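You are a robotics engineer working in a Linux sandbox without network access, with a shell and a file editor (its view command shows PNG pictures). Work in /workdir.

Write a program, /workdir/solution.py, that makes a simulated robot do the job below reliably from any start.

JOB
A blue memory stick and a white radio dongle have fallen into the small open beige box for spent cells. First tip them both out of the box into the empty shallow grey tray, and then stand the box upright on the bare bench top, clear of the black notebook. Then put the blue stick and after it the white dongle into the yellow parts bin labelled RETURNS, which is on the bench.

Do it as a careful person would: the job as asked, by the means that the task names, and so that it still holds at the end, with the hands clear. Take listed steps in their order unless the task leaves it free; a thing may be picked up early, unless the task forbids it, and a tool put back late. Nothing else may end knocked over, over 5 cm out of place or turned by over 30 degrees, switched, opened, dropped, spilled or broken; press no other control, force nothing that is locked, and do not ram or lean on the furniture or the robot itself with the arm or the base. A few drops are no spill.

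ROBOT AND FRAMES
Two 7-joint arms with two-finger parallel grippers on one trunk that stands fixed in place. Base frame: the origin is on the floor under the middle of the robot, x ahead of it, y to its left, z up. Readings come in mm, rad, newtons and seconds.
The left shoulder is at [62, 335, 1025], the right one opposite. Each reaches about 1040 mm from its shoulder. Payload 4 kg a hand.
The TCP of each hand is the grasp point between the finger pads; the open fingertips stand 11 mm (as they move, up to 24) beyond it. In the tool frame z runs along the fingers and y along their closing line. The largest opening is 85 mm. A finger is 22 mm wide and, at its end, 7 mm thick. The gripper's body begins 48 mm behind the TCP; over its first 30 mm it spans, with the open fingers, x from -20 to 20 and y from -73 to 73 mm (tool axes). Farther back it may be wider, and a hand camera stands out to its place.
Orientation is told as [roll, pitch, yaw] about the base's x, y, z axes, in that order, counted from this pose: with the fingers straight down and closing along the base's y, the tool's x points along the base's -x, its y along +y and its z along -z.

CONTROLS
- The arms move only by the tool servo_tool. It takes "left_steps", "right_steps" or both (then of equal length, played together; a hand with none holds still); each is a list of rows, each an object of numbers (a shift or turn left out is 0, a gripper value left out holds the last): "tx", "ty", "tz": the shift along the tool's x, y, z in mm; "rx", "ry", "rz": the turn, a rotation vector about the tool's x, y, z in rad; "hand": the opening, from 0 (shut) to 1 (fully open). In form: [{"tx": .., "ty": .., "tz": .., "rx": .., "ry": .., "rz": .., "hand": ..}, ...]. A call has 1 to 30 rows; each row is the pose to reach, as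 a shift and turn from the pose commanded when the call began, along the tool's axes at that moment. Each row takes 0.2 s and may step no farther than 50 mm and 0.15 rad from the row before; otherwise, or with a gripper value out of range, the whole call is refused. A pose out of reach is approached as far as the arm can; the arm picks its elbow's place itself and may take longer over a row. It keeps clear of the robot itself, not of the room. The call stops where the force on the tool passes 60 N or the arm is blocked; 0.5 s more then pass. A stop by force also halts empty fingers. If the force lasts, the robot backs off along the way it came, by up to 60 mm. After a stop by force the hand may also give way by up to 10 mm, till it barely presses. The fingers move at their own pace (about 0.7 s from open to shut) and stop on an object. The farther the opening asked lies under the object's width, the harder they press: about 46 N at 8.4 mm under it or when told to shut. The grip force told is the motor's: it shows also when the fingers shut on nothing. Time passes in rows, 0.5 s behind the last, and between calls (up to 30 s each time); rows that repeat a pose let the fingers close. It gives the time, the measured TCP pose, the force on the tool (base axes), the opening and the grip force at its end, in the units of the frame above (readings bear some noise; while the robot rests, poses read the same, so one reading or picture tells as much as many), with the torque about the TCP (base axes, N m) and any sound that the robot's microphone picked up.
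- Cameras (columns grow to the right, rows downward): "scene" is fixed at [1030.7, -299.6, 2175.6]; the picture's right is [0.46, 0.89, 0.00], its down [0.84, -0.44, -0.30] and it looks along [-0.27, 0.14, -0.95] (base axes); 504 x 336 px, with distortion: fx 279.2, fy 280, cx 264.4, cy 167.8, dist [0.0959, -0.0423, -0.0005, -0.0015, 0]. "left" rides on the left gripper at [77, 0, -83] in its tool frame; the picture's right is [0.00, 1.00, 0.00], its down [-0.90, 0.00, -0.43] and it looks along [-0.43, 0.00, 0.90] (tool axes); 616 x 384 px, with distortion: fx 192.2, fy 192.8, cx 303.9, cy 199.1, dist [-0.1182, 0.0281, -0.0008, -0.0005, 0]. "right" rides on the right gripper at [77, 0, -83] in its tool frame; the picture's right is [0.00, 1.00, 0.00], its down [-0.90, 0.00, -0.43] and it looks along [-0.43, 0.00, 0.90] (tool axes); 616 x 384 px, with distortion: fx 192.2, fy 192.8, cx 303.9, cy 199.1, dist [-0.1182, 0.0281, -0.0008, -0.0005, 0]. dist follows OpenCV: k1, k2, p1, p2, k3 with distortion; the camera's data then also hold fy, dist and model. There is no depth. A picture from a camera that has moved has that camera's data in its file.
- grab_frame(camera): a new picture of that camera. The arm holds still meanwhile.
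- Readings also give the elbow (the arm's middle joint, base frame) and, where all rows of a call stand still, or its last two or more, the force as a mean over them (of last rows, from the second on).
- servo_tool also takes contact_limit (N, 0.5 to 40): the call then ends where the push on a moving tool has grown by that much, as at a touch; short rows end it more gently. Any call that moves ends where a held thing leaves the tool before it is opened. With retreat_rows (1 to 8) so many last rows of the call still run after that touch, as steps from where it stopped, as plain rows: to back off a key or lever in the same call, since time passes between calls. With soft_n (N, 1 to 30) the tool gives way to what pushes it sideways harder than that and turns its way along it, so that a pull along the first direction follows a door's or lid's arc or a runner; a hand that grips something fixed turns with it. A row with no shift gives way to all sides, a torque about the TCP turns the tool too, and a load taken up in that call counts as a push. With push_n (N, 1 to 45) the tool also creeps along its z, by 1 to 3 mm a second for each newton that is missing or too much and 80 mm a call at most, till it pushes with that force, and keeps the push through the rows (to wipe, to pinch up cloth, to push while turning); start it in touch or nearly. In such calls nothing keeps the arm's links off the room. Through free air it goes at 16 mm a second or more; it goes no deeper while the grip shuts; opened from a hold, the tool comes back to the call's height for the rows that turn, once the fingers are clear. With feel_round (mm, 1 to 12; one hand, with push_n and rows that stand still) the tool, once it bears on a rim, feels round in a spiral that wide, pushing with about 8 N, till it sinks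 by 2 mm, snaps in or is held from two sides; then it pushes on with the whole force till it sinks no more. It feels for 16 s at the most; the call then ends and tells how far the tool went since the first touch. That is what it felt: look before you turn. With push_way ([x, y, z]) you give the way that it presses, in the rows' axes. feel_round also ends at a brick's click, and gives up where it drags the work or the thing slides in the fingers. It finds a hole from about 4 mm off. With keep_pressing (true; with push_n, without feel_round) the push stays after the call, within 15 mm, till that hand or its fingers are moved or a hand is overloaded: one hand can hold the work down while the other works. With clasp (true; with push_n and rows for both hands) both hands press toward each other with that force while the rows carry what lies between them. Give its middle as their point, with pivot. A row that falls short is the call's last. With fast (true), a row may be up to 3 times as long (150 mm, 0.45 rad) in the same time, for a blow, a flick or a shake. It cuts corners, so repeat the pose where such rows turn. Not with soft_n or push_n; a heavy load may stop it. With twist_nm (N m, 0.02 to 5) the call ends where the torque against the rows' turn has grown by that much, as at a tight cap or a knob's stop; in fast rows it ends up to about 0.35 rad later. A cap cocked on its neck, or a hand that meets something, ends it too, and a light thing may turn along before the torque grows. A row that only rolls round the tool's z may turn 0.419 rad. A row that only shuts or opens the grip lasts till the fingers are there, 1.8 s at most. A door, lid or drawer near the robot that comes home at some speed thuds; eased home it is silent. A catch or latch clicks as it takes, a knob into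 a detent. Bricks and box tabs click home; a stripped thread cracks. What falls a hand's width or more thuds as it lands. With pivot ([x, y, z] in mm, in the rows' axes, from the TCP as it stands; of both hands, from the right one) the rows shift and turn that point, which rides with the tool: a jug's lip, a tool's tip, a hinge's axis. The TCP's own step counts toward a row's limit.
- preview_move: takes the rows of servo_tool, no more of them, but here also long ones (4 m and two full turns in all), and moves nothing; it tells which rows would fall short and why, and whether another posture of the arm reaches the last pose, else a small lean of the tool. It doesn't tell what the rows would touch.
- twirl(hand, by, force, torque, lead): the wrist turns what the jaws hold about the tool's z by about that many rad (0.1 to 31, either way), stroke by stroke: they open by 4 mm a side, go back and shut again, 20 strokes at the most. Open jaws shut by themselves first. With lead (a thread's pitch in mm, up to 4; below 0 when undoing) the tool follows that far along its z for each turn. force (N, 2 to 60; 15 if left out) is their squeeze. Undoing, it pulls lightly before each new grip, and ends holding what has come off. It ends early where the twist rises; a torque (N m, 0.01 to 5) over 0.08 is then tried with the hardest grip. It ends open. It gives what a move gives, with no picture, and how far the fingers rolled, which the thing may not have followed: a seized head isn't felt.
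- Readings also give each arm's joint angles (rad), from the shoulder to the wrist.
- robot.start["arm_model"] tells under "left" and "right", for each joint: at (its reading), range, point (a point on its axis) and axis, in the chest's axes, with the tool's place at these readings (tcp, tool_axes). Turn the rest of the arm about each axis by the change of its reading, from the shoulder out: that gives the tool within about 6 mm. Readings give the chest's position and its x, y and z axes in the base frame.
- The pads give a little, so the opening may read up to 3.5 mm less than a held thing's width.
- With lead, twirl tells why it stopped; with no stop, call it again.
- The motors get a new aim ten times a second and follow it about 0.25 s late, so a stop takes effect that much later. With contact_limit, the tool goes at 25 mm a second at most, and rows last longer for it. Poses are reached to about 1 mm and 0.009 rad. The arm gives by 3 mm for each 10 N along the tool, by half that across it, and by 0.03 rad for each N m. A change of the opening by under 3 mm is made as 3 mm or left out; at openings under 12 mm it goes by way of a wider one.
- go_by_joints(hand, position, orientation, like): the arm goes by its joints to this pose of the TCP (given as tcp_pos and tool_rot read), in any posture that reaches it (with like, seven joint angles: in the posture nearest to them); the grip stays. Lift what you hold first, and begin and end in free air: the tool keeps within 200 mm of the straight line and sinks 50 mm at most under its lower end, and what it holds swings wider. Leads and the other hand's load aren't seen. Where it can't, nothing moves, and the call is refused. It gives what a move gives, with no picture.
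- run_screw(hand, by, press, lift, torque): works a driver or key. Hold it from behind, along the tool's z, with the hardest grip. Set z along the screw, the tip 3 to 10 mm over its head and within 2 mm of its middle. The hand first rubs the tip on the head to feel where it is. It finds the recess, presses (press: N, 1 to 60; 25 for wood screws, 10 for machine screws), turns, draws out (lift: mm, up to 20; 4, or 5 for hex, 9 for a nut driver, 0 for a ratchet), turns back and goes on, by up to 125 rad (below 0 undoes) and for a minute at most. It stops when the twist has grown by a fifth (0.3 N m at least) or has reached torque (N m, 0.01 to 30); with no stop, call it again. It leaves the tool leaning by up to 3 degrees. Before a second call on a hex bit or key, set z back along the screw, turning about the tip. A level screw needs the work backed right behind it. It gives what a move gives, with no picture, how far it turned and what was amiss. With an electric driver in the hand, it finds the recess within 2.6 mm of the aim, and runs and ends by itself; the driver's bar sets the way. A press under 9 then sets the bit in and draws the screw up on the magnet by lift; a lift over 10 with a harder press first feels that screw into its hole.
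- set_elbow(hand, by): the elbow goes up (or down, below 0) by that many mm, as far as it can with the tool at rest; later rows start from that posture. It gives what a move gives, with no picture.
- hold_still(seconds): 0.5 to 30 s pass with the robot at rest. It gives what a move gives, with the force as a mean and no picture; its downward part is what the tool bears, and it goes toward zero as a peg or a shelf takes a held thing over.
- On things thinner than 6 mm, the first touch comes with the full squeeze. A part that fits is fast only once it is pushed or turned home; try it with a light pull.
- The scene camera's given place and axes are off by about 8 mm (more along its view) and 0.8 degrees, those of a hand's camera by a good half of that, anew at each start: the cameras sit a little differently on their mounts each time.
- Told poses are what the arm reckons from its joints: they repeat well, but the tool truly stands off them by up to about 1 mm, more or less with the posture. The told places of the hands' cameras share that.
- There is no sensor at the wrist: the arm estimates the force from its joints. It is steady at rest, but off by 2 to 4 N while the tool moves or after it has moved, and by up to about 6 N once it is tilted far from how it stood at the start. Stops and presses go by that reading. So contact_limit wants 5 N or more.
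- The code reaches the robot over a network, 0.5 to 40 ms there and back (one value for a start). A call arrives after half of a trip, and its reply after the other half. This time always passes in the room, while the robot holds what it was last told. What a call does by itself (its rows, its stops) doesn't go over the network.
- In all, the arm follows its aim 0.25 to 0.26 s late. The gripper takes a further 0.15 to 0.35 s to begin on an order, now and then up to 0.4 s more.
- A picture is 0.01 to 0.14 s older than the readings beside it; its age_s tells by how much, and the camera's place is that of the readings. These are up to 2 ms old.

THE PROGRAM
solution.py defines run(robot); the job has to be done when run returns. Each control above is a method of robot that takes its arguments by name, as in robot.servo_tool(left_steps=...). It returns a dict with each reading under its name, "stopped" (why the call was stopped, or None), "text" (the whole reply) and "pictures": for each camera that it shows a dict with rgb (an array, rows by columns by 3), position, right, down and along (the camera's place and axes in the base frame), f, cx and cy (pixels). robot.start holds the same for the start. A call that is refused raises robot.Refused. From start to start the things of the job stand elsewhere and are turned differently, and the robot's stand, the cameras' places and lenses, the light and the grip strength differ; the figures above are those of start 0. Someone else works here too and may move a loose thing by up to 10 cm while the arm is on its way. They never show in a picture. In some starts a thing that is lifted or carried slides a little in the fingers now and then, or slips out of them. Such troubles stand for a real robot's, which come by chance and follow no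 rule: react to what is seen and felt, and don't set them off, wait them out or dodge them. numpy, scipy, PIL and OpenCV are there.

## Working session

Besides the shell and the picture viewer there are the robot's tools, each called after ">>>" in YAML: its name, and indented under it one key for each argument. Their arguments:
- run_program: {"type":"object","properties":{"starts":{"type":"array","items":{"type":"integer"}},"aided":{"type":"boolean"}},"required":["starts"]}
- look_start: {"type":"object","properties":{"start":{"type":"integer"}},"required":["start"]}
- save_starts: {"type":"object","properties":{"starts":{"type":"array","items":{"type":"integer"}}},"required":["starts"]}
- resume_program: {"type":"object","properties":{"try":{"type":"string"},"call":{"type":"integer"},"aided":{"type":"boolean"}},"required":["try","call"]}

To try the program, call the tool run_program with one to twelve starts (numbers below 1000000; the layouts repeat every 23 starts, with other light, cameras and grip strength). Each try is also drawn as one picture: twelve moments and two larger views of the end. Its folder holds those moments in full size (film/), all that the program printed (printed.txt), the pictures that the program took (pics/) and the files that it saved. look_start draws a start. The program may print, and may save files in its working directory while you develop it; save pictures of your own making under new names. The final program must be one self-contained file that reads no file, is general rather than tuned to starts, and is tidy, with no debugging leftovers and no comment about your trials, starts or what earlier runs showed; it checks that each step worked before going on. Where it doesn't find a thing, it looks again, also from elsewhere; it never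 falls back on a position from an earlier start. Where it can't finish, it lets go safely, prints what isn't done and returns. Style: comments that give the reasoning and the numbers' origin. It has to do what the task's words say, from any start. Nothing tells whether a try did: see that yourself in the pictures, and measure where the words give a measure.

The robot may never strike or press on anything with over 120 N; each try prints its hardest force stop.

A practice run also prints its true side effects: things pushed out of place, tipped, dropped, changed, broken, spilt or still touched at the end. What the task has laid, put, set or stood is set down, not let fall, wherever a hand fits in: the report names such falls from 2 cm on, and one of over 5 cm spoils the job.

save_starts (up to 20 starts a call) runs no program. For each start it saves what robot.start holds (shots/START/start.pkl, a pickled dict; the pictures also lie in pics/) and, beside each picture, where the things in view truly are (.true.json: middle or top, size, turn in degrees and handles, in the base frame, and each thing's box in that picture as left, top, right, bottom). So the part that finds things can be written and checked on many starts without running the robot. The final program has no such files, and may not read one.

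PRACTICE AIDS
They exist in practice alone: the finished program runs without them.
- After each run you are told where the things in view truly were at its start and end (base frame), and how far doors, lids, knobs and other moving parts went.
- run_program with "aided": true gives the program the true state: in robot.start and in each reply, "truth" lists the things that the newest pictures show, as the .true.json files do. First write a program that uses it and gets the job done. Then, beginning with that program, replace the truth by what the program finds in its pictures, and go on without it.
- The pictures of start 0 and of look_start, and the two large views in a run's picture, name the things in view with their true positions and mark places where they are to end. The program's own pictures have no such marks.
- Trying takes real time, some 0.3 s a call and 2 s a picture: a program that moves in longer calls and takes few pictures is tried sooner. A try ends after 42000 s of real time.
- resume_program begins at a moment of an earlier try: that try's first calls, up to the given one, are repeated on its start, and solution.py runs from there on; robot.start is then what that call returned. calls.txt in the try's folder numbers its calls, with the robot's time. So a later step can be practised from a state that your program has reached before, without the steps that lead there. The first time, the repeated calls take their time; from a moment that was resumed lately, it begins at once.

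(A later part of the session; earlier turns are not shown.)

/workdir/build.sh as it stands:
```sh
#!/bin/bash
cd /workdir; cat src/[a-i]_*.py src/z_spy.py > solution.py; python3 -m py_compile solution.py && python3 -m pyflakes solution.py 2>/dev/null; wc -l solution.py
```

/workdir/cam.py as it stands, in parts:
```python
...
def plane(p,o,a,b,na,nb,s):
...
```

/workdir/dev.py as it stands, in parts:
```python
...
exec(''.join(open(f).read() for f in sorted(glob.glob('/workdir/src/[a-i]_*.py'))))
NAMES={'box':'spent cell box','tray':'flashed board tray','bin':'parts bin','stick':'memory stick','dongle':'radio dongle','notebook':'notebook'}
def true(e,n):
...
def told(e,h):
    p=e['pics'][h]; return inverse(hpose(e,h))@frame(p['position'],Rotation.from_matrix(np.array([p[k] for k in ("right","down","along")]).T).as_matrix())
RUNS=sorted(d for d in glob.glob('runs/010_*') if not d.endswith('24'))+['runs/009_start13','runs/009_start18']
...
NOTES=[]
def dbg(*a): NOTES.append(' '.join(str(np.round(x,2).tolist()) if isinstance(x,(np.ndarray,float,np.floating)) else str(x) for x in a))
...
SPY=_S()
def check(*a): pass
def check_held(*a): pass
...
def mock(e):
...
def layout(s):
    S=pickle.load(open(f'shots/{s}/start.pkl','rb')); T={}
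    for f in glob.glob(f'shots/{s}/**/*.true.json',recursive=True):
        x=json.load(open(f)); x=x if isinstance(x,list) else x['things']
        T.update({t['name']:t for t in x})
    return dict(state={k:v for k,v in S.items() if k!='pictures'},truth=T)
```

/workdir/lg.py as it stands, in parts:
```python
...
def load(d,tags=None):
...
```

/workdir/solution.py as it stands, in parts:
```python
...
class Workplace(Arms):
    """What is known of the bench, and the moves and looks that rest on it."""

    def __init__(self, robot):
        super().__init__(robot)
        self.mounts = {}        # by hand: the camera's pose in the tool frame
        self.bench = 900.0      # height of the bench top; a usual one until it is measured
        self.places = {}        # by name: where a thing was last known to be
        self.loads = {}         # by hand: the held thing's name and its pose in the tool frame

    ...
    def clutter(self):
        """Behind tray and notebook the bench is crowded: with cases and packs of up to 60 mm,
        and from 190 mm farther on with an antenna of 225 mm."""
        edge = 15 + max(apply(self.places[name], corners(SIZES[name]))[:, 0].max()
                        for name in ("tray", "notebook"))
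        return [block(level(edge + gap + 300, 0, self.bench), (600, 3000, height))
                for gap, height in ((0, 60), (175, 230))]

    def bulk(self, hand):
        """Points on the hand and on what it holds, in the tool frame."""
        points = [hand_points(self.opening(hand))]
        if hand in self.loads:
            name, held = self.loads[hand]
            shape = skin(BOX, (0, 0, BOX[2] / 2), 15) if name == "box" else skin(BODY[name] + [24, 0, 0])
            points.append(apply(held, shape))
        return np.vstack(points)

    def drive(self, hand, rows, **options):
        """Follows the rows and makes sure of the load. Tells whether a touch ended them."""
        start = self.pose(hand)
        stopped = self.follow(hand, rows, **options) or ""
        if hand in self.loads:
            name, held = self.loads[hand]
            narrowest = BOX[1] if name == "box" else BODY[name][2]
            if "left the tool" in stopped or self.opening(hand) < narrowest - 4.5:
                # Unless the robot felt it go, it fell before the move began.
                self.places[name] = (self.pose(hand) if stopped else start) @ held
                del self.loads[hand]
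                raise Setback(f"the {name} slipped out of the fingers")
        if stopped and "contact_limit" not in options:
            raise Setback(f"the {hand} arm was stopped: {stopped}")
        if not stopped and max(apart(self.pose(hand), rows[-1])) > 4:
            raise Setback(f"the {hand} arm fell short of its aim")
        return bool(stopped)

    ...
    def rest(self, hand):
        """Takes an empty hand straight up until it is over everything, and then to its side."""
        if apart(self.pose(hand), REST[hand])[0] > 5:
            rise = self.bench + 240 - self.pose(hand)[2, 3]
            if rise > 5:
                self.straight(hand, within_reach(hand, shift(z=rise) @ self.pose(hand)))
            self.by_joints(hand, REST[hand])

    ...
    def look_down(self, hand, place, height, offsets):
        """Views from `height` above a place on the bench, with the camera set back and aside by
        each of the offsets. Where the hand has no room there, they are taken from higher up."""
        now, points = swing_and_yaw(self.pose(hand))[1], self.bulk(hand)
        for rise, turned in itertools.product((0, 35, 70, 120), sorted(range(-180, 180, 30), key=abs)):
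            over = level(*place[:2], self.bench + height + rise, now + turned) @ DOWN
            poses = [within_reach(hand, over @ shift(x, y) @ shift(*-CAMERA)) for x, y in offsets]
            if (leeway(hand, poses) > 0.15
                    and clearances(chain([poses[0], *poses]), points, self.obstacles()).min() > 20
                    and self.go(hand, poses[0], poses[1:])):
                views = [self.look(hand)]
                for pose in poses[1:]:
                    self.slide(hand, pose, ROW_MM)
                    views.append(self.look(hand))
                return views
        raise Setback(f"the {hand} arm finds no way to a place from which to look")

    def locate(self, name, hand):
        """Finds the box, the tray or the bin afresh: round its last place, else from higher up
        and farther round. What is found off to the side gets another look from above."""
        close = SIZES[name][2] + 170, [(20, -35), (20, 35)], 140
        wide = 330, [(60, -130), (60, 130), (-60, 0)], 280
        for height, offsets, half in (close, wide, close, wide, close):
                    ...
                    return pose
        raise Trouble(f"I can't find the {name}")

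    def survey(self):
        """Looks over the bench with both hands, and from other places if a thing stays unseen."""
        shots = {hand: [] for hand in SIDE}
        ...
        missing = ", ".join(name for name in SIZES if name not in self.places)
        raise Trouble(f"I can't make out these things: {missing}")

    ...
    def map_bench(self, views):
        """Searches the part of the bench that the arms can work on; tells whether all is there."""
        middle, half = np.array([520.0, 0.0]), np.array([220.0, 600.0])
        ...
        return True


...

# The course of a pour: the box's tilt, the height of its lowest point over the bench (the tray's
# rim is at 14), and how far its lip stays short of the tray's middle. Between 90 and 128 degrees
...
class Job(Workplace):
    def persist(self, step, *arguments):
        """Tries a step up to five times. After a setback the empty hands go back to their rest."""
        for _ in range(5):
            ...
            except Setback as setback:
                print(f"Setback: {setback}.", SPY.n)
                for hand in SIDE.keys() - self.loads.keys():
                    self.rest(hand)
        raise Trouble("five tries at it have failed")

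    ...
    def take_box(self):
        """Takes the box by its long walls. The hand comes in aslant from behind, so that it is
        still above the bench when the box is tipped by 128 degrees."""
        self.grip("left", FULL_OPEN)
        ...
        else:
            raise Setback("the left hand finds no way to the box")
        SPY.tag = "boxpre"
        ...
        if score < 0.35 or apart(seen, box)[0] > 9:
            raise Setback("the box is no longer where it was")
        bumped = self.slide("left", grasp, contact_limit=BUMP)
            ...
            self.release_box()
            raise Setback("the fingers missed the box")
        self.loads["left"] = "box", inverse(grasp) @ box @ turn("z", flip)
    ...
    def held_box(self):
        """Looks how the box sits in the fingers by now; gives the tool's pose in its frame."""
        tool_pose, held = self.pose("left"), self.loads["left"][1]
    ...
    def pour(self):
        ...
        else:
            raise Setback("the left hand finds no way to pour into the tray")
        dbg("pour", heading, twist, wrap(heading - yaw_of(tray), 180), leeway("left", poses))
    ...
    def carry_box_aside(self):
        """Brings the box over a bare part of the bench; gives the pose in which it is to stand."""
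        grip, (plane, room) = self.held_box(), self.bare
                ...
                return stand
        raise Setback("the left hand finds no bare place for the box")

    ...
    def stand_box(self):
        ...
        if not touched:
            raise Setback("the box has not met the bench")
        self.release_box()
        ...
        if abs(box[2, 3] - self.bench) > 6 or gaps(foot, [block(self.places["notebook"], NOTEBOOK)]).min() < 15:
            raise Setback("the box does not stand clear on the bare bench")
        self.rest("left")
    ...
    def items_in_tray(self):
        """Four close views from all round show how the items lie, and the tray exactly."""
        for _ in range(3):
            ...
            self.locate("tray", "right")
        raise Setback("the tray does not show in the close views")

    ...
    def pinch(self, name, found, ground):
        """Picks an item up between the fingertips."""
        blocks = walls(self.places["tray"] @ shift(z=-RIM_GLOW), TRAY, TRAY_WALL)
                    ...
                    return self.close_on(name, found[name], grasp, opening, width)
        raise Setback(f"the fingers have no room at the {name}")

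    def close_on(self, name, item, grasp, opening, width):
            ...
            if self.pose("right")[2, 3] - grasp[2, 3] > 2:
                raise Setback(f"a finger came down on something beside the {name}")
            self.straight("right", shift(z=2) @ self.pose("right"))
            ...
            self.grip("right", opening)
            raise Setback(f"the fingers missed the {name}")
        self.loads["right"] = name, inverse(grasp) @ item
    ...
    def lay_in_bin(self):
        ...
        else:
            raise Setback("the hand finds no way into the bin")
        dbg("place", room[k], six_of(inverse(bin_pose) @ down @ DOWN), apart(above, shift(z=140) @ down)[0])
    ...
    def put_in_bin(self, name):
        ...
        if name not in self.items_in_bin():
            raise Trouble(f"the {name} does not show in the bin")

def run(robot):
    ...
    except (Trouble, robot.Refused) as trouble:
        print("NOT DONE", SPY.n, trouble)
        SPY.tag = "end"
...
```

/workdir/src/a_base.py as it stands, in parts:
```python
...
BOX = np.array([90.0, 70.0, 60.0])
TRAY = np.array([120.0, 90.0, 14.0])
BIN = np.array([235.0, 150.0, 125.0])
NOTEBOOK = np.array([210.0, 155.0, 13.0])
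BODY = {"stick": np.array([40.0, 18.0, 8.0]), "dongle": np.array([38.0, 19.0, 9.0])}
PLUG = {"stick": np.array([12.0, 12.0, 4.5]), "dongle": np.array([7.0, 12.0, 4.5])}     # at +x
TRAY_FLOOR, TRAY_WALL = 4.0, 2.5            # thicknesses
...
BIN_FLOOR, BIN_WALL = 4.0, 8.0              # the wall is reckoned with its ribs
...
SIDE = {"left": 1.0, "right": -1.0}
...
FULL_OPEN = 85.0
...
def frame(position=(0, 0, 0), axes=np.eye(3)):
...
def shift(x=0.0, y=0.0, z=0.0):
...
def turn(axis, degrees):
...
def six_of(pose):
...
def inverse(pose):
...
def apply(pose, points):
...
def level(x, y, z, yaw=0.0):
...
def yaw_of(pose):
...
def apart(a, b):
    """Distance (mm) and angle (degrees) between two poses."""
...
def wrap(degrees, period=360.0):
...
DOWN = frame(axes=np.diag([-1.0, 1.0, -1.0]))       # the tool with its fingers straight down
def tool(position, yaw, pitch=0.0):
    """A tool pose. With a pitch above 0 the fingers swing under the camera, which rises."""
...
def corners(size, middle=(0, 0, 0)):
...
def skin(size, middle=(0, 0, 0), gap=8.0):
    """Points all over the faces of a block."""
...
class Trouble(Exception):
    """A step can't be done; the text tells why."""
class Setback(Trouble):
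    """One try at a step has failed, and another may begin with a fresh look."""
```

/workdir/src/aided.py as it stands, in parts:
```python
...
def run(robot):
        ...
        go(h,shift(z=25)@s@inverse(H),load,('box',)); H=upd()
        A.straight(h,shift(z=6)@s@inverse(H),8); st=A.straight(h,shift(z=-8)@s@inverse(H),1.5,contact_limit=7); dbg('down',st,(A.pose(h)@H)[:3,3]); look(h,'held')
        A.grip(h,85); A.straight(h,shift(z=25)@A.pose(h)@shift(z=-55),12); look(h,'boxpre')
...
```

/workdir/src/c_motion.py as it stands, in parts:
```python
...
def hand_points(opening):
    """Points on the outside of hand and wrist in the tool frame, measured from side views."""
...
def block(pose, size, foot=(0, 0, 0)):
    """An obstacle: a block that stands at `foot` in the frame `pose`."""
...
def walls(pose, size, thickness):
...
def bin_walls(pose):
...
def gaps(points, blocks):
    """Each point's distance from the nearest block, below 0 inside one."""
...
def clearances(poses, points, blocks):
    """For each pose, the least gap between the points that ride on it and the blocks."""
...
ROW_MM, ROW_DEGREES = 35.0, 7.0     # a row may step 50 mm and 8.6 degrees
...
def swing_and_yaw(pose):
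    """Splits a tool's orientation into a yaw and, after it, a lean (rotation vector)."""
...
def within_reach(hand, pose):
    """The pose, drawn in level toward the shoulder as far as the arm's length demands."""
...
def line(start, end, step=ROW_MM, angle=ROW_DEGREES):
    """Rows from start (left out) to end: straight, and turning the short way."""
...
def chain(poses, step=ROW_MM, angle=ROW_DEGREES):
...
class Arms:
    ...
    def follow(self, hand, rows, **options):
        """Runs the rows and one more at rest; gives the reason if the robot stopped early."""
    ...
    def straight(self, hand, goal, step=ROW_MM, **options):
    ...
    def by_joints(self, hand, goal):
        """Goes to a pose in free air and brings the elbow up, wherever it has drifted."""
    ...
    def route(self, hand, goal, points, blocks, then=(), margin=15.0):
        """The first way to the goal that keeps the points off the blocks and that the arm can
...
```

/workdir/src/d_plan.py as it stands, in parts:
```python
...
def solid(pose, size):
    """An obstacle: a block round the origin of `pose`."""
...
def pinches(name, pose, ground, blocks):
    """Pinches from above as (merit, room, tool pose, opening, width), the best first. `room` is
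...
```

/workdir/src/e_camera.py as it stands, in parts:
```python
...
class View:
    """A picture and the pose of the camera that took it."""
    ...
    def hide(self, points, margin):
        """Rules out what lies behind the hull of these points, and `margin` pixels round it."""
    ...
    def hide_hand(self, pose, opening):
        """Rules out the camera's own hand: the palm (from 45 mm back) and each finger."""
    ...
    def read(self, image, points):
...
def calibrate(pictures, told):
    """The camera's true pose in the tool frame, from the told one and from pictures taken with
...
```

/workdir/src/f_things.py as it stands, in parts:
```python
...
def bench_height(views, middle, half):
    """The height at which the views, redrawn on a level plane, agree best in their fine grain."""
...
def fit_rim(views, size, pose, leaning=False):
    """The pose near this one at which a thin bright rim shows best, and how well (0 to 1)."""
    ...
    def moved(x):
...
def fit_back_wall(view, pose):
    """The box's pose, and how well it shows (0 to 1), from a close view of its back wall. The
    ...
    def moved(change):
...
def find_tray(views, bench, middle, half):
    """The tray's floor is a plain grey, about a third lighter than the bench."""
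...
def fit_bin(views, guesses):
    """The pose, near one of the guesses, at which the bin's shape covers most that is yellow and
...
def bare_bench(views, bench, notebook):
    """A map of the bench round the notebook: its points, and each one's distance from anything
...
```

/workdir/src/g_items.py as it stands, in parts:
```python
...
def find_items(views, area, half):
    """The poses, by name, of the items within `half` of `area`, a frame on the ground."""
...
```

View /workdir/m1.png

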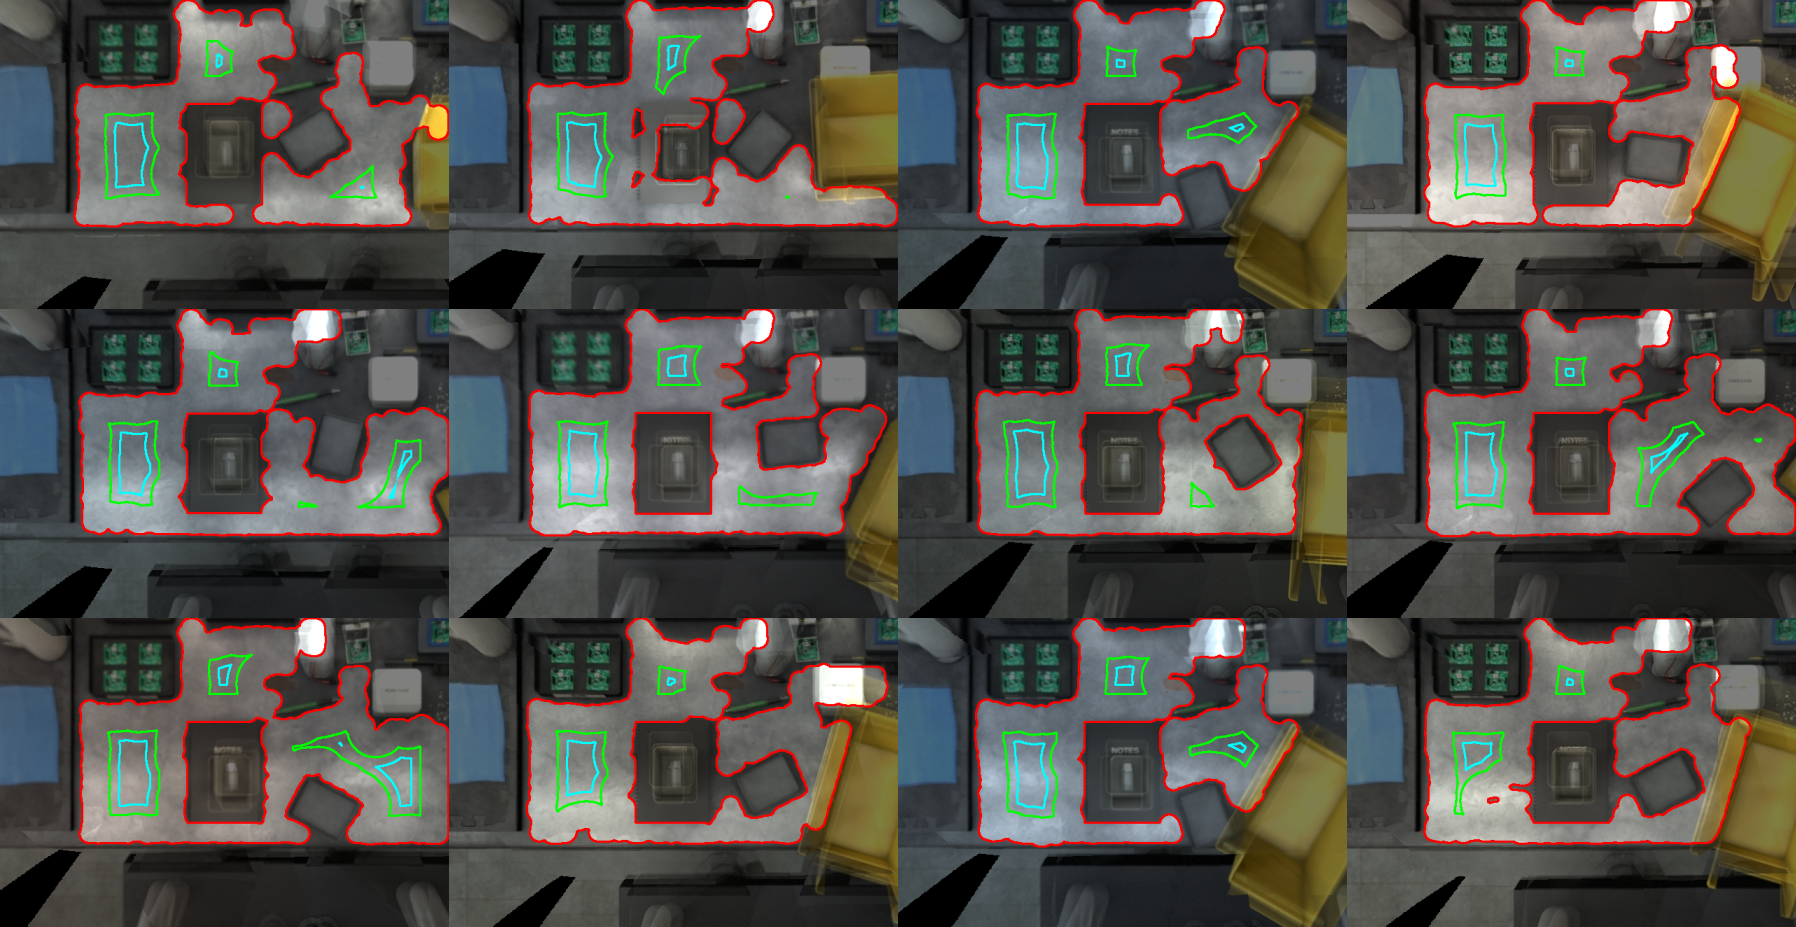

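```bash
cd /workdir && python3 - <<'E'
s=open('src/h_job.py').read()
open('/tmp/h_old.py','w').write(s)
E
cat > src/h_job.py <<'E'


# ---------------------------------------------------------------------------------------------
# Moving about the bench and keeping track of the things on it
# ---------------------------------------------------------------------------------------------
SIZES = {"box": BOX, "tray": TRAY, "bin": BIN, "notebook": NOTEBOOK}
FINDERS = {"box": find_box, "tray": find_tray, "bin": find_bin}
CAMERA = np.array([77.0, 0.0, -83.0])       # a hand camera's place in the tool frame
REST = {hand: tool((430, 470 * side, 1160), 60 * side) for hand, side in SIDE.items()}
RIM_GLOW = 1.0      # the tray's bright rim seems this much higher than it is
TOUCH = 7.0         # N; the force reading is off by up to 4 N while the arm moves
BUMP = 12.0         # N; ends a move that should touch nothing


def outside_of(name):
    """Points all over a thing that a hand may hold; a plug may be at either end of an item."""
    if name == "box":
        return skin(BOX, (0, 0, BOX[2] / 2), 15)
    return skin(BODY[name] + [2 * PLUG[name][0], 0, 0])


class Workplace(Arms):
    """What is known of the bench, and the moves and looks that rest on it."""

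    def __init__(self, robot):
        super().__init__(robot)
        self.mounts = {}        # by hand: the camera's pose in the tool frame
        self.bench = 900.0      # height of the bench top; a usual one until it is measured
        self.bare = None        # the map of the bare bench
        self.places = {}        # by name: where a thing was last known to be
        self.loads = {}         # by hand: the held thing's name and its pose in the tool frame

    def bench_top(self):
        return [block(level(600, 0, self.bench - 100), (2000, 3000, 100))]

    def standing(self, but=()):
        """The things that stand on the bench."""
        but = [*but, *(name for name, _ in self.loads.values())]
        return [block(pose, SIZES[name]) for name, pose in self.places.items()
                if name in SIZES and name not in but]

    def clutter(self):
        """Behind tray and notebook the bench is crowded: with cases and packs of up to 60 mm,
        and from 190 mm farther on with an antenna of 225 mm."""
        edge = 15 + max(apply(self.places[name], corners(SIZES[name]))[:, 0].max()
                        for name in ("tray", "notebook"))
        return [block(level(edge + gap + 300, 0, self.bench), (600, 3000, height))
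                for gap, height in ((0, 60), (175, 230))]

    def other_hand(self, hand):
        """The other hand with its load, and its wrist, with 20 mm to spare."""
        other, = SIDE.keys() - {hand}
        points, blocks = self.bulk(other), []
        for part in (points[points[:, 2] > -180], points[points[:, 2] <= -180]):
            middle = (part.min(0) + part.max(0)) / 2
            blocks.append(solid(self.pose(other) @ shift(*middle), np.ptp(part, axis=0) + 40))
        return blocks

    def obstacles(self, hand):
        return self.bench_top() + self.standing() + self.other_hand(hand)

    def bulk(self, hand):
        """Points on the hand and on what it holds, in the tool frame."""
        points = [hand_points(self.opening(hand))]
        if hand in self.loads:
            name, held = self.loads[hand]
            points.append(apply(held, outside_of(name)))
        return np.vstack(points)

    def drive(self, hand, rows, **options):
        """Follows the rows and makes sure of the load. Tells whether a touch ended them."""
        start = self.pose(hand)
        stopped = self.follow(hand, rows, **options) or ""
        if hand in self.loads:
            name, held = self.loads[hand]
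            narrowest = BOX[1] if name == "box" else BODY[name][2]
            if "left the tool" in stopped or self.opening(hand) < narrowest - 4.5:
                # Unless the robot felt it go, it fell before the move began.
                self.places[name] = (self.pose(hand) if stopped else start) @ held
                del self.loads[hand]
                raise Setback(f"the {name} slipped out of the fingers")
        if stopped and "contact_limit" not in options:
            raise Setback(f"the {hand} arm was stopped: {stopped}")
        if not stopped and max(apart(self.pose(hand), rows[-1])) > 4:
            raise Setback(f"the {hand} arm fell short of its aim")
        return bool(stopped)

    def slide(self, hand, goal, step=12.0, **options):
        return self.drive(hand, line(self.pose(hand), goal, step), **options)

    def go(self, hand, goal, then=(), avoid=()):
        """Goes to the goal, if there is a free way and the arm can go on through `then`."""
        blocks = self.obstacles(hand) + list(avoid)
        rows = self.route(hand, goal, self.bulk(hand), blocks, chain([goal, *then]))
        if rows is not None:
            self.drive(hand, rows)
        return rows is not None

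    def rest(self, hand):
        """Takes an empty hand straight up until it is over everything, and then to its side."""
        if apart(self.pose(hand), REST[hand])[0] > 5:
            rise = self.bench + 240 - self.pose(hand)[2, 3]
            if rise > 5:
                self.straight(hand, within_reach(hand, shift(z=rise) @ self.pose(hand)))
            self.by_joints(hand, REST[hand])

    def shot(self, hand):
        picture = self.robot.grab_frame(camera=hand)["pictures"][hand]
        return picture, self.pose(hand), self.opening(hand)

    def view(self, hand, picture, pose, opening):
        view = View(picture, pose @ self.mounts[hand])
        view.hide_hand(pose, opening)
        if hand in self.loads:
            name, held = self.loads[hand]
            view.hide(apply(pose @ held, outside_of(name)), 6)
        return view

    def look(self, hand):
        return self.view(hand, *self.shot(hand))

    def look_down(self, hand, place, height, offsets):
        """Views from `height` above a place on the bench, with the camera set back and aside by
        each of the offsets. Where the hand has no room there, they are taken from higher up."""
        now, points = swing_and_yaw(self.pose(hand))[1], self.bulk(hand)
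        turns = sorted(range(-180, 180, 30), key=abs)
        for rise, turned in itertools.product((0, 35, 70, 120), turns):
            over = level(*place[:2], self.bench + height + rise, now + turned) @ DOWN
            poses = [within_reach(hand, over @ shift(x, y) @ shift(*-CAMERA)) for x, y in offsets]
            room = clearances(chain([poses[0], *poses]), points, self.obstacles(hand)).min()
            if room > 20 and leeway(hand, poses) > 0.15 and self.go(hand, poses[0], poses[1:]):
                views = [self.look(hand)]
                for pose in poses[1:]:
                    self.slide(hand, pose, ROW_MM)
                    views.append(self.look(hand))
                return views
        raise Setback(f"the {hand} arm finds no way to a place from which to look")

    def locate(self, name, hand):
        """Finds the box, the tray or the bin afresh: round its last place, else from higher up
        and farther round. What is found off to the side gets another look from above. Gives the
        last views."""
        height = SIZES[name][2] + 180
        close = height, [(0.1 * height, -35), (0.1 * height, 35)], 140
        wide = 330, [(90, -130), (90, 130), (-40, 0)], 280
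        for height, offsets, half in (close, wide, close, wide, close):
            last = self.places[name][:2, 3]
            SPY.tag = name
            views = self.look_down(hand, last, height, offsets)
            pose = FINDERS[name](views, self.bench, last, np.array([half, half]))
            check(name, pose)
            if pose is not None:
                self.places[name] = pose
                if half == close[2] and np.hypot(*(pose[:2, 3] - last)) < 50:
                    return views
        raise Trouble(f"I can't find the {name}")

    def bin_seems_moved(self, views):
        seen, _, area = fit_bin(views, [self.places["bin"]])
        dbg("binfit", area, *apart(seen, self.places["bin"]))
        return area > 3000 and max(apart(seen, self.places["bin"])) > 6

    def survey(self):
        """Looks over the bench with both hands, and from other places if a thing stays unseen."""
        shots = {hand: [] for hand in SIDE}
        for hand in SIDE:
            self.by_joints(hand, REST[hand])
        for ahead, wider in ((0, 0), (70, 110)):
            for hand, side in SIDE.items():
                # Four yaws show the bench from all sides and give the calibration four backgrounds.
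                for x, y, yaw, pitch in ((500, 170, 0, -5), (520, 290, 90, 0),
                                         (470, 200, 180, 10), (500, 50, 255, 0)):
                    place = (x + ahead, 30 + side * (y + wider), 1130)
                    SPY.tag = "survey"
                    if self.go(hand, within_reach(hand, tool(place, side * yaw, pitch))):
                        shots[hand].append(self.shot(hand))
                self.rest(hand)
            if all(self.mount_camera(hand, shots[hand]) for hand in SIDE) and self.map_bench(
                    [self.view(hand, *shot) for hand in SIDE for shot in shots[hand]]):
                return
        missing = ", ".join(name for name in SIZES if name not in self.places)
        raise Trouble(f"I can't make out these things: {missing}")

    def mount_camera(self, hand, shots):
        if len(shots) < 3:
            return False
        picture, pose, _ = shots[0]
        axes = Rotation.from_matrix(np.transpose([picture[k] for k in ("right", "down", "along")]))
        told = inverse(pose) @ frame(picture["position"], axes.as_matrix())
        self.mounts[hand], score = calibrate([shot[0] for shot in shots], told)
        dbg("mount", hand, score)
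        return score > 0.3      # about 0.6 when it has found the gripper, 0.15 when not

    def map_bench(self, views):
        """Searches the part of the bench that the arms can work on; tells whether all is there."""
        middle, half = np.array([520.0, 0.0]), np.array([220.0, 600.0])
        self.bench, self.places = bench_height(views, middle, half - [50, 200]), {}
        for name, find in (("tray", find_tray), ("bin", find_bin), ("box", find_box),
                           ("notebook", find_notebook)):
            pose = find(views, self.bench, middle, half)
            check(name, pose)
            if pose is None:
                return False
            self.places[name] = pose
            if name == "tray":
                self.bench = pose[2, 3] - RIM_GLOW
            elif name == "box":     # it stands on the notebook or near it
                middle, half = pose[:2, 3], np.array([170.0, 170.0])
        self.bare = bare_bench(views, self.bench, self.places["notebook"])
        return True


# ---------------------------------------------------------------------------------------------
# The job. The left hand works the box, and the right one the stick and the dongle.
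# ---------------------------------------------------------------------------------------------
# The course of a pour: the box's tilt, the height of its lowest point over the bench (the tray's
# rim is at 14), and how far its lip stays short of the aim. Between 90 and 128 degrees the items
# slide out; then the box draws back from whatever may still lean on its lip.
POUR = [(75, 45, 20), (90, 20, 30), (108, 18, 32), (128, 18, 32),
        (128, 25, 42), (122, 55, 42), (80, 60, 20)]


def pouring(aim, twist, tilt, height, short):
    """The box's pose in a pour along the x axis of `aim`. Twisted on its own axis, it pours over
    a corner of its rim, which funnels both items to one spot."""
    lip = np.array([BOX[0] / 2 - 3, -np.sign(twist) * (BOX[1] / 2 - 3), BOX[2]])
    tipped = turn("y", tilt) @ turn("z", twist) @ shift(*-lip)
    lowest = apply(tipped, corners(BOX - [4, 4, 0], (0, 0, BOX[2] / 2)))[:, 2].min()
    return aim @ shift(-short, 0, height - lowest) @ tipped


class Job(Workplace):

    def __init__(self, robot):
        super().__init__(robot)
        self.poured = False

    def persist(self, step, *arguments):
        """Tries a step up to five times. After a setback the empty hands go back to their rest."""
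        for _ in range(5):
            try:
                return step(*arguments)
            except Setback as setback:
                print(f"Setback: {setback}.", SPY.n)
                for hand in SIDE.keys() - self.loads.keys():
                    self.rest(hand)
        raise Trouble("five tries at it have failed")

    # ----- the box -----

    def take_box(self):
        """Takes the box by its long walls. The hand comes in aslant from behind, so that it is
        still above the bench when the box is tipped by 128 degrees."""
        self.grip("left", FULL_OPEN)
        self.locate("box", "left")
        box, blocks = self.places["box"], self.bench_top() + self.standing(["box"])
        for pitch, flip in itertools.product((-50, -48, -46, -44, -42, -35, -20), (0, 180)):
            grasp = box @ turn("z", flip) @ tool((-14, 0, 38), 0, pitch)
            before, lifted = shift(z=25) @ grasp @ shift(z=-55), shift(z=32) @ grasp
            if (clearances([before, grasp], self.bulk("left"), blocks).min() > 6
                    and leeway("left", [before, grasp]) > 0.02
                    and self.go("left", before, [grasp, lifted])):
                break
        else:
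            raise Setback("the left hand finds no way to the box")
        SPY.tag = "boxpre"
        # The rim shows at a grazing angle from here, but well enough to tell if it has been moved.
        seen, score = fit_rim([self.look("left")], BOX, box)
        dbg("pre", pitch, score, apart(seen, box)[0])
        if score < 0.35 or apart(seen, box)[0] > 9:
            raise Setback("the box is no longer where it was")
        bumped = self.slide("left", grasp, contact_limit=BUMP)
        if bumped or abs(self.grip("left", BOX[1] - 20) - BOX[1]) > 4:
            self.release_box()
            raise Setback("the fingers missed the box")
        self.loads["left"] = "box", inverse(grasp) @ box @ turn("z", flip)
        self.slide("left", lifted)

    def held_box(self):
        """Looks how the box sits in the fingers by now; gives the tool's pose in its frame."""
        tool_pose, held = self.pose("left"), self.loads["left"][1]
        SPY.tag = "held"
        seen, score = fit_back_wall(self.look("left"), tool_pose @ held)
        check_held(seen, score, apart(seen, tool_pose @ held))
        # The fit is good to about 3 mm; less than that is no slide.
        if score > 0.55 and apart(seen, tool_pose @ held)[0] > 3:
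            self.loads["left"] = "box", inverse(tool_pose) @ seen
        return inverse(self.loads["left"][1])

    def release_box(self):
        self.loads.pop("left", None)
        self.grip("left", FULL_OPEN)
        self.straight("left", shift(z=25) @ self.pose("left") @ shift(z=-55), 12)

    def plan_pours(self, grip):
        """Aims and twists for a pour, the best first: along the tray and at its middle, with room
        for the box and the hand, and leeway in the joints."""
        tray, points, plans = self.places["tray"], self.bulk("left"), []
        blocks = self.standing(["tray"]) + self.clutter()
        for heading, twist in itertools.product(range(20, 251, 10), (-38, -24, 24, 38)):
            for ahead, aside in ((0, 0), (12, 0), (6, -13), (6, 13)):
                aim = level(*tray[:2, 3], self.bench, heading) @ shift(ahead, aside)
                poses = [pouring(aim, twist, *stage) @ grip for stage in POUR]
                ease = leeway("left", poses)
                room = clearances(poses[:5], points, blocks).min() if ease > 0.04 else 0
                if room > 5:
                    cost = (abs(wrap(heading - yaw_of(tray), 180)) / 2 + 38 - abs(twist)
                            + 2 * np.hypot(ahead, aside)
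                            + 3 * max(20 - room, 0) + 100 * max(0.3 - ease, 0))
                    plans.append((cost, aim, twist))
                if room > 20 or ease < -0.1:
                    break
        dbg("plans", len(plans), min([p[0] for p in plans], default=0))
        return [plan[1:] for plan in sorted(plans, key=lambda plan: plan[0])]

    def pour(self):
        self.held_box()
        if self.bin_seems_moved(self.locate("tray", "left")):
            self.locate("bin", "left")
        grip = self.held_box()
        for aim, twist in self.plan_pours(grip)[:12]:
            poses = [pouring(aim, twist, *stage) @ grip for stage in POUR]
            if self.go("left", poses[0], poses[1:], self.clutter()):
                break
        else:
            raise Setback("the left hand finds no way to pour into the tray")
        self.aim = aim
        dbg("pour", yaw_of(aim) % 360, twist, wrap(yaw_of(aim) - yaw_of(self.places["tray"]), 180), apply(inverse(aim), self.places["tray"][:3, 3])[:2], leeway("left", poses))
        for last, stage in zip(POUR, POUR[1:]):
            self.poured = stage[0] > 90 or self.poured
            # While the items slide, the box turns by 1.5 degrees a row: they come out gently.
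            grip, angle = self.held_box(), 1.5 if stage[0] > last[0] >= 90 else 4.0
            marks = [pouring(aim, twist, *between) @ grip
                     for between in np.linspace(last, stage, 4)[1:]]
            self.drive("left", chain([self.pose("left"), *marks], 6, angle))

    def carry_box_aside(self):
        """Brings the box over a bare part of the bench; gives the pose in which it is to stand."""
        grip, (plane, room) = self.held_box(), self.bare
        spots, room = plane[::12, ::12].reshape(-1, 3), room[::12, ::12].ravel()
        points, blocks, plans = self.bulk("left"), self.standing() + self.clutter(), []
        room = np.minimum(room, gaps(spots, blocks))
        # The box's corners lie 57 mm from its middle.
        for spot, spot_room in zip(spots[room > 60], room[room > 60]):
            for yaw in range(-45, 46, 15):
                stand = level(*spot[:2], self.bench, yaw)
                ease = leeway("left", [stand @ grip, shift(z=40) @ stand @ grip])
                hand_room = clearances([stand @ grip], points, blocks)[0]
                if hand_room > 10 and ease > 0.08:
                    merit = (min(spot_room, 100) + min(hand_room, 40) / 2 + 60 * min(ease, 0.3)
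                             - 0.1 * abs(yaw) - 0.03 * apart(stand, self.pose("left"))[0])
                    plans.append((merit, stand))
        for _, stand in sorted(plans, key=lambda plan: -plan[0])[:8]:
            if self.go("left", shift(z=40) @ stand @ grip, [stand @ grip], self.clutter()):
                dbg("spot", stand[:3, 3], yaw_of(stand), len(plans))
                return stand
        raise Setback("the left hand finds no bare place for the box")

    def tip_out(self):
        if not self.poured:
            if "left" not in self.loads:
                self.take_box()
            self.pour()
        if "left" in self.loads:
            self.carry_box_aside()
        found = self.items_in_tray()
        for name, pose in found.items(): dbg("landed", name, apply(inverse(self.aim), pose[:3, 3]), wrap(yaw_of(pose) - yaw_of(self.aim), 180))
        if len(found) < 2:
            self.poured = False
            raise Setback("stick and dongle are not both in the tray")

    def stand_box(self):
        if "left" not in self.loads:
            self.take_box()
        stand = self.carry_box_aside()
        self.slide("left", shift(z=20) @ stand @ self.held_box())
        grip = self.held_box()
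        touched = self.slide("left", shift(z=-12) @ stand @ grip, 1.5, contact_limit=TOUCH)
        self.places["box"] = self.pose("left") @ inverse(grip)
        dbg("down", touched, self.places["box"][2, 3] - self.bench)
        if not touched:
            raise Setback("the box has not met the bench")
        self.release_box()
        self.locate("box", "left")
        box, notebook = self.places["box"], block(self.places["notebook"], NOTEBOOK)
        if abs(box[2, 3] - self.bench) > 6 or clearances([box], outside_of("box"), [notebook]) < 15:
            raise Setback("the box does not stand clear on the bare bench")
        self.rest("left")

    # ----- the stick and the dongle -----

    def items_in_tray(self):
        """Four close views from all round show how the items lie, and the tray exactly."""
        for _ in range(3):
            last = self.places["tray"][:2, 3]
            SPY.tag = "items"
            views = self.look_down("right", last, 140, [(60, 0), (10, 65), (-35, 0), (10, -65)])
            tray = find_tray(views, self.bench, last, np.array([30, 30]))
            check("tray", tray)
            if tray is not None:
                self.places["tray"], self.bench = tray, tray[2, 3] - RIM_GLOW
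                found = find_items(views, tray @ shift(z=TRAY_FLOOR - RIM_GLOW), TRAY[:2] / 2)
                for name in BODY: check(name, found.get(name))
                self.places.update(found)
                return found
            self.locate("tray", "right")
        raise Setback("the tray does not show in the close views")

    def items_in_bin(self):
        """Both views are taken from over the bin's floor, so that its walls hide none of it."""
        bin_pose = self.places["bin"]
        SPY.tag = "inbin"
        views = self.look_down("right", bin_pose[:2, 3], 265, [(55, -25), (40, 30)])
        found = find_items(views, bin_pose @ shift(z=BIN_FLOOR), BIN[:2] / 2 - BIN_WALL)
        for name in BODY: check(name, found.get(name))
        self.places.update(found)
        return found

    def pinch(self, name, found, ground):
        """Picks an item up between the fingertips."""
        blocks = walls(self.places["tray"] @ shift(z=-RIM_GLOW), TRAY, TRAY_WALL)
        blocks += [solid(pose, BODY[other]) for other, pose in found.items() if other != name]
        around = self.standing(["tray"])
        for merit, room, pinch, opening, width in pinches(name, found[name], ground, blocks)[:40]:
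            if room < 0:
                continue
            self.grip("right", opening)
            now = self.pose("right")
            for grasp in sorted([pinch, pinch @ turn("z", 180)], key=lambda g: apart(g, now)[1]):
                above = shift(z=35) @ grasp
                if (clearances([grasp], hand_points(opening), around)[0] > 8
                        and leeway("right", [above, grasp]) > 0.03 and self.go("right", above, [grasp])):
                    dbg("pinch", name, merit, room, opening, width)
                    return self.close_on(name, found[name], grasp, opening, width)
        raise Setback(f"the fingers have no room at the {name}")

    def close_on(self, name, item, grasp, opening, width):
        self.slide("right", shift(z=16) @ grasp)
        if self.slide("right", grasp, 2.0, contact_limit=TOUCH):
            dbg("touch", self.pose("right")[2, 3] - grasp[2, 3])
            if self.pose("right")[2, 3] - grasp[2, 3] > 2:
                raise Setback(f"a finger came down on something beside the {name}")
            self.straight("right", shift(z=2) @ self.pose("right"))
        grasp = self.pose("right")
        reached = self.grip("right", 0)
        dbg("closed", reached)
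        if reached < BODY[name][2] - 4:
            self.grip("right", opening)
            raise Setback(f"the fingers missed the {name}")
        self.loads["right"] = name, inverse(grasp) @ item
        self.slide("right", shift(z=35) @ grasp, 10)

    def go_over_bin(self):
        """Goes over the place in the bin where the hand has most room, and gives its pose down
        there. The hand is wider than the bin and its camera stands far out, so it fits in only
        when it is turned askew and pitched a little."""
        bin_pose, blocks = self.places["bin"], bin_walls(self.places["bin"])
        if self.loads["right"][0] == "dongle":
            blocks.append(solid(self.places["stick"], BODY["stick"] + [30, 10, 20]))
        points = np.vstack([self.bulk("right"), hand_points(self.opening("right") + 8)])
        points, poses = points[points[:, 2] > -135], []
        for yaw, pitch in itertools.product((50, 65, 115, 130, 230, 245, 295, 310), (8, 14)):
            height = BIN_FLOOR - apply(tool((0, 0, 0), yaw, pitch), points)[:, 2].min()
            poses += [bin_pose @ tool((x, y, height), yaw, pitch)
                      for x in range(-60, 61, 20) for y in range(-30, 31, 5)]
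        room = np.concatenate([clearances(some, points, blocks) for some in np.split(np.array(poses), 16)])
        for k in np.argsort(-room)[:60]:
            down, above = poses[k], shift(z=140) @ poses[k]
            if room[k] > 2 and leeway("right", [above, down]) > 0.05 and self.go("right", above, [down]):
                dbg("place", room[k], six_of(inverse(bin_pose) @ down @ DOWN))
                return down
        raise Setback("the hand finds no way into the bin")

    def lay_in_bin(self):
        name, held = self.loads["right"]
        down = self.go_over_bin()
        SPY.tag = "overbin"
        if self.bin_seems_moved([self.look("right")]):
            self.locate("bin", "right")
            down = self.go_over_bin()
        above = self.pose("right")
        bumped = self.slide("right", shift(z=22) @ down, 10, contact_limit=BUMP)
        if bumped or not self.slide("right", shift(z=-12) @ down, 1.5, contact_limit=TOUCH):
            self.slide("right", above)
            self.locate("bin", "right")
            raise Setback(f"the {name} has not reached the bin's floor")
        dbg("down", self.pose("right")[2, 3] - down[2, 3])
        self.places[name] = self.pose("right") @ held
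        del self.loads["right"]
        self.grip("right", self.opening("right") + 8)
        self.slide("right", above, 15)

    def put_in_bin(self, name):
        if "right" not in self.loads:
            self.grip("right", FULL_OPEN)
            self.locate("bin", "right")
            found = self.items_in_tray()
            if name not in found:
                raise Trouble(f"I can't find the {name}")
            self.pinch(name, found, self.bench + TRAY_FLOOR)
        self.lay_in_bin()
        self.grip("right", FULL_OPEN)
        if name not in self.items_in_bin():
            raise Trouble(f"the {name} does not show in the bin")


def run(robot):
    job = Job(robot)
    try:
        job.persist(job.survey)
        job.persist(job.tip_out)
        job.persist(job.stand_box)
        job.persist(job.put_in_bin, "stick")
        job.persist(job.put_in_bin, "dongle")
        job.rest("right")
        print("done")
    except (Trouble, robot.Refused) as trouble:
        print("NOT DONE", SPY.n, trouble)
        SPY.tag = "end"
        for camera in ("scene", "left", "right"): robot.grab_frame(camera=camera)
E
./build.sh; python3 - <<'E'
from dev import *
for s in range(23):
    e=layout(s); j=mock(e); b=j.places['box']
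    for pitch in (-50,-48,-46,-44,-42):
        g=b@tool((-14,0,38),0,pitch)
        if leeway('left',[g,shift(z=25)@g@shift(z=-55)])>0.02: break
    grip=tool((-14,0,38),0,pitch); j.loads['left']=('box',inverse(grip)); j.readings['left_grip_width']=70
    t=time.time(); NOTES.clear(); P=j.plan_pours(grip); T=j.places['tray']
    print(s,pitch,NOTES,[(int(round(yaw_of(a)%360)),tw,int(wrap(yaw_of(a)-yaw_of(T),180)),*(-apply(inverse(a),T[:3,3])[:2]).round().astype(int).tolist()) for a,tw in P[:3]],f'{time.time()-t:.1f}')
E
```

```text
1488 solution.py
0 -50 ['plans 93 11.0'] [(100, -38, -22, 0, 0), (120, 24, -2, 0, 0), (90, -38, -32, 0, 0)] 0.6
1 -50 ['plans 67 1.5'] [(170, -38, 3, 0, 0), (160, -38, -7, 0, 0), (180, -38, 13, 0, 0)] 0.2
2 -50 ['plans 139 22.86'] [(130, 38, -10, 0, 0), (120, 38, -20, 0, 0), (130, 38, -10, 12, 0)] 0.4
3 -50 ['plans 21 17.43'] [(220, 38, 20, 0, 0), (210, 38, 10, 0, 0), (220, 38, 20, 6, -13)] 0.4
4 -50 ['plans 55 1.0'] [(80, -38, -2, 0, 0), (70, -38, -12, 0, 0), (60, -38, -22, 0, 0)] 0.3
5 -50 ['plans 48 37.0'] [(60, -38, 74, 0, 0), (120, 24, -46, 0, 0), (90, -38, -76, 0, 0)] 0.4
6 -50 ['plans 37 3.94'] [(90, -38, -5, 0, 0), (80, -38, -15, 0, 0), (70, -38, -25, 0, 0)] 0.5
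7 -46 ['plans 90 12.77'] [(60, -38, 25, 0, 0), (70, -38, 35, 0, 0), (80, -38, 45, 0, 0)] 0.5
8 -50 ['plans 86 0.5'] [(130, 38, -1, 0, 0), (140, -38, 9, 0, 0), (120, 38, -11, 0, 0)] 0.2
9 -50 ['plans 74 1.0'] [(60, -38, -2, 0, 0), (240, 38, -2, 0, 0), (50, -38, -12, 0, 0)] 0.2
10 -50 ['plans 66 1.5'] [(120, 38, 3, 0, 0), (110, 38, -7, 0, 0), (130, 38, 13, 0, 0)] 0.3
11 -50 ['plans 98 15.43'] [(120, 38, -29, 0, 0), (130, 38, -19, 0, 0), (130, 24, -19, 0, 0)] 0.4
12 -50 ['plans 69 1.5'] [(120, 38, 3, 0, 0), (110, 38, -7, 0, 0), (130, -38, 13, 0, 0)] 0.2
13 -50 ['plans 83 0.0'] [(60, -38, 0, 0, 0), (240, 38, 0, 0, 0), (50, -38, -9, 0, 0)] 0.2
14 -50 ['plans 78 2.5'] [(150, -38, -5, 0, 0), (150, 38, -5, 0, 0), (160, -38, 5, 0, 0)] 0.2
15 -50 ['plans 101 1.0'] [(60, -38, -2, 0, 0), (240, 38, -2, 0, 0), (70, -38, 8, 0, 0)] 0.2
16 -50 ['plans 126 20.6'] [(50, -38, 13, 0, 0), (60, -38, 23, 0, 0), (50, -38, 13, 6, 13)] 0.4
17 -50 ['plans 80 2.5'] [(120, -38, -5, 0, 0), (120, 38, -5, 0, 0), (130, -38, 5, 0, 0)] 0.2
18 -46 ['plans 121 5.03'] [(130, 38, -4, 0, 0), (120, 38, -14, 0, 0), (130, 24, -4, 0, 0)] 0.4
19 -50 ['plans 66 2.18'] [(100, -38, -4, 0, 0), (110, -38, 6, 0, 0), (110, 38, 6, 0, 0)] 0.1
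20 -50 ['plans 62 1.0'] [(90, 38, 2, 0, 0), (100, 38, 12, 0, 0), (110, 38, 22, 0, 0)] 0.2
21 -50 ['plans 107 12.61'] [(130, 38, 25, 0, 0), (120, 38, 15, 0, 0), (140, 24, 35, 0, 0)] 0.5
22 -50 ['plans 92 1.5'] [(210, 38, 3, 0, 0), (200, 38, -7, 0, 0), (40, -38, 13, 0, 0)] 0.2
```

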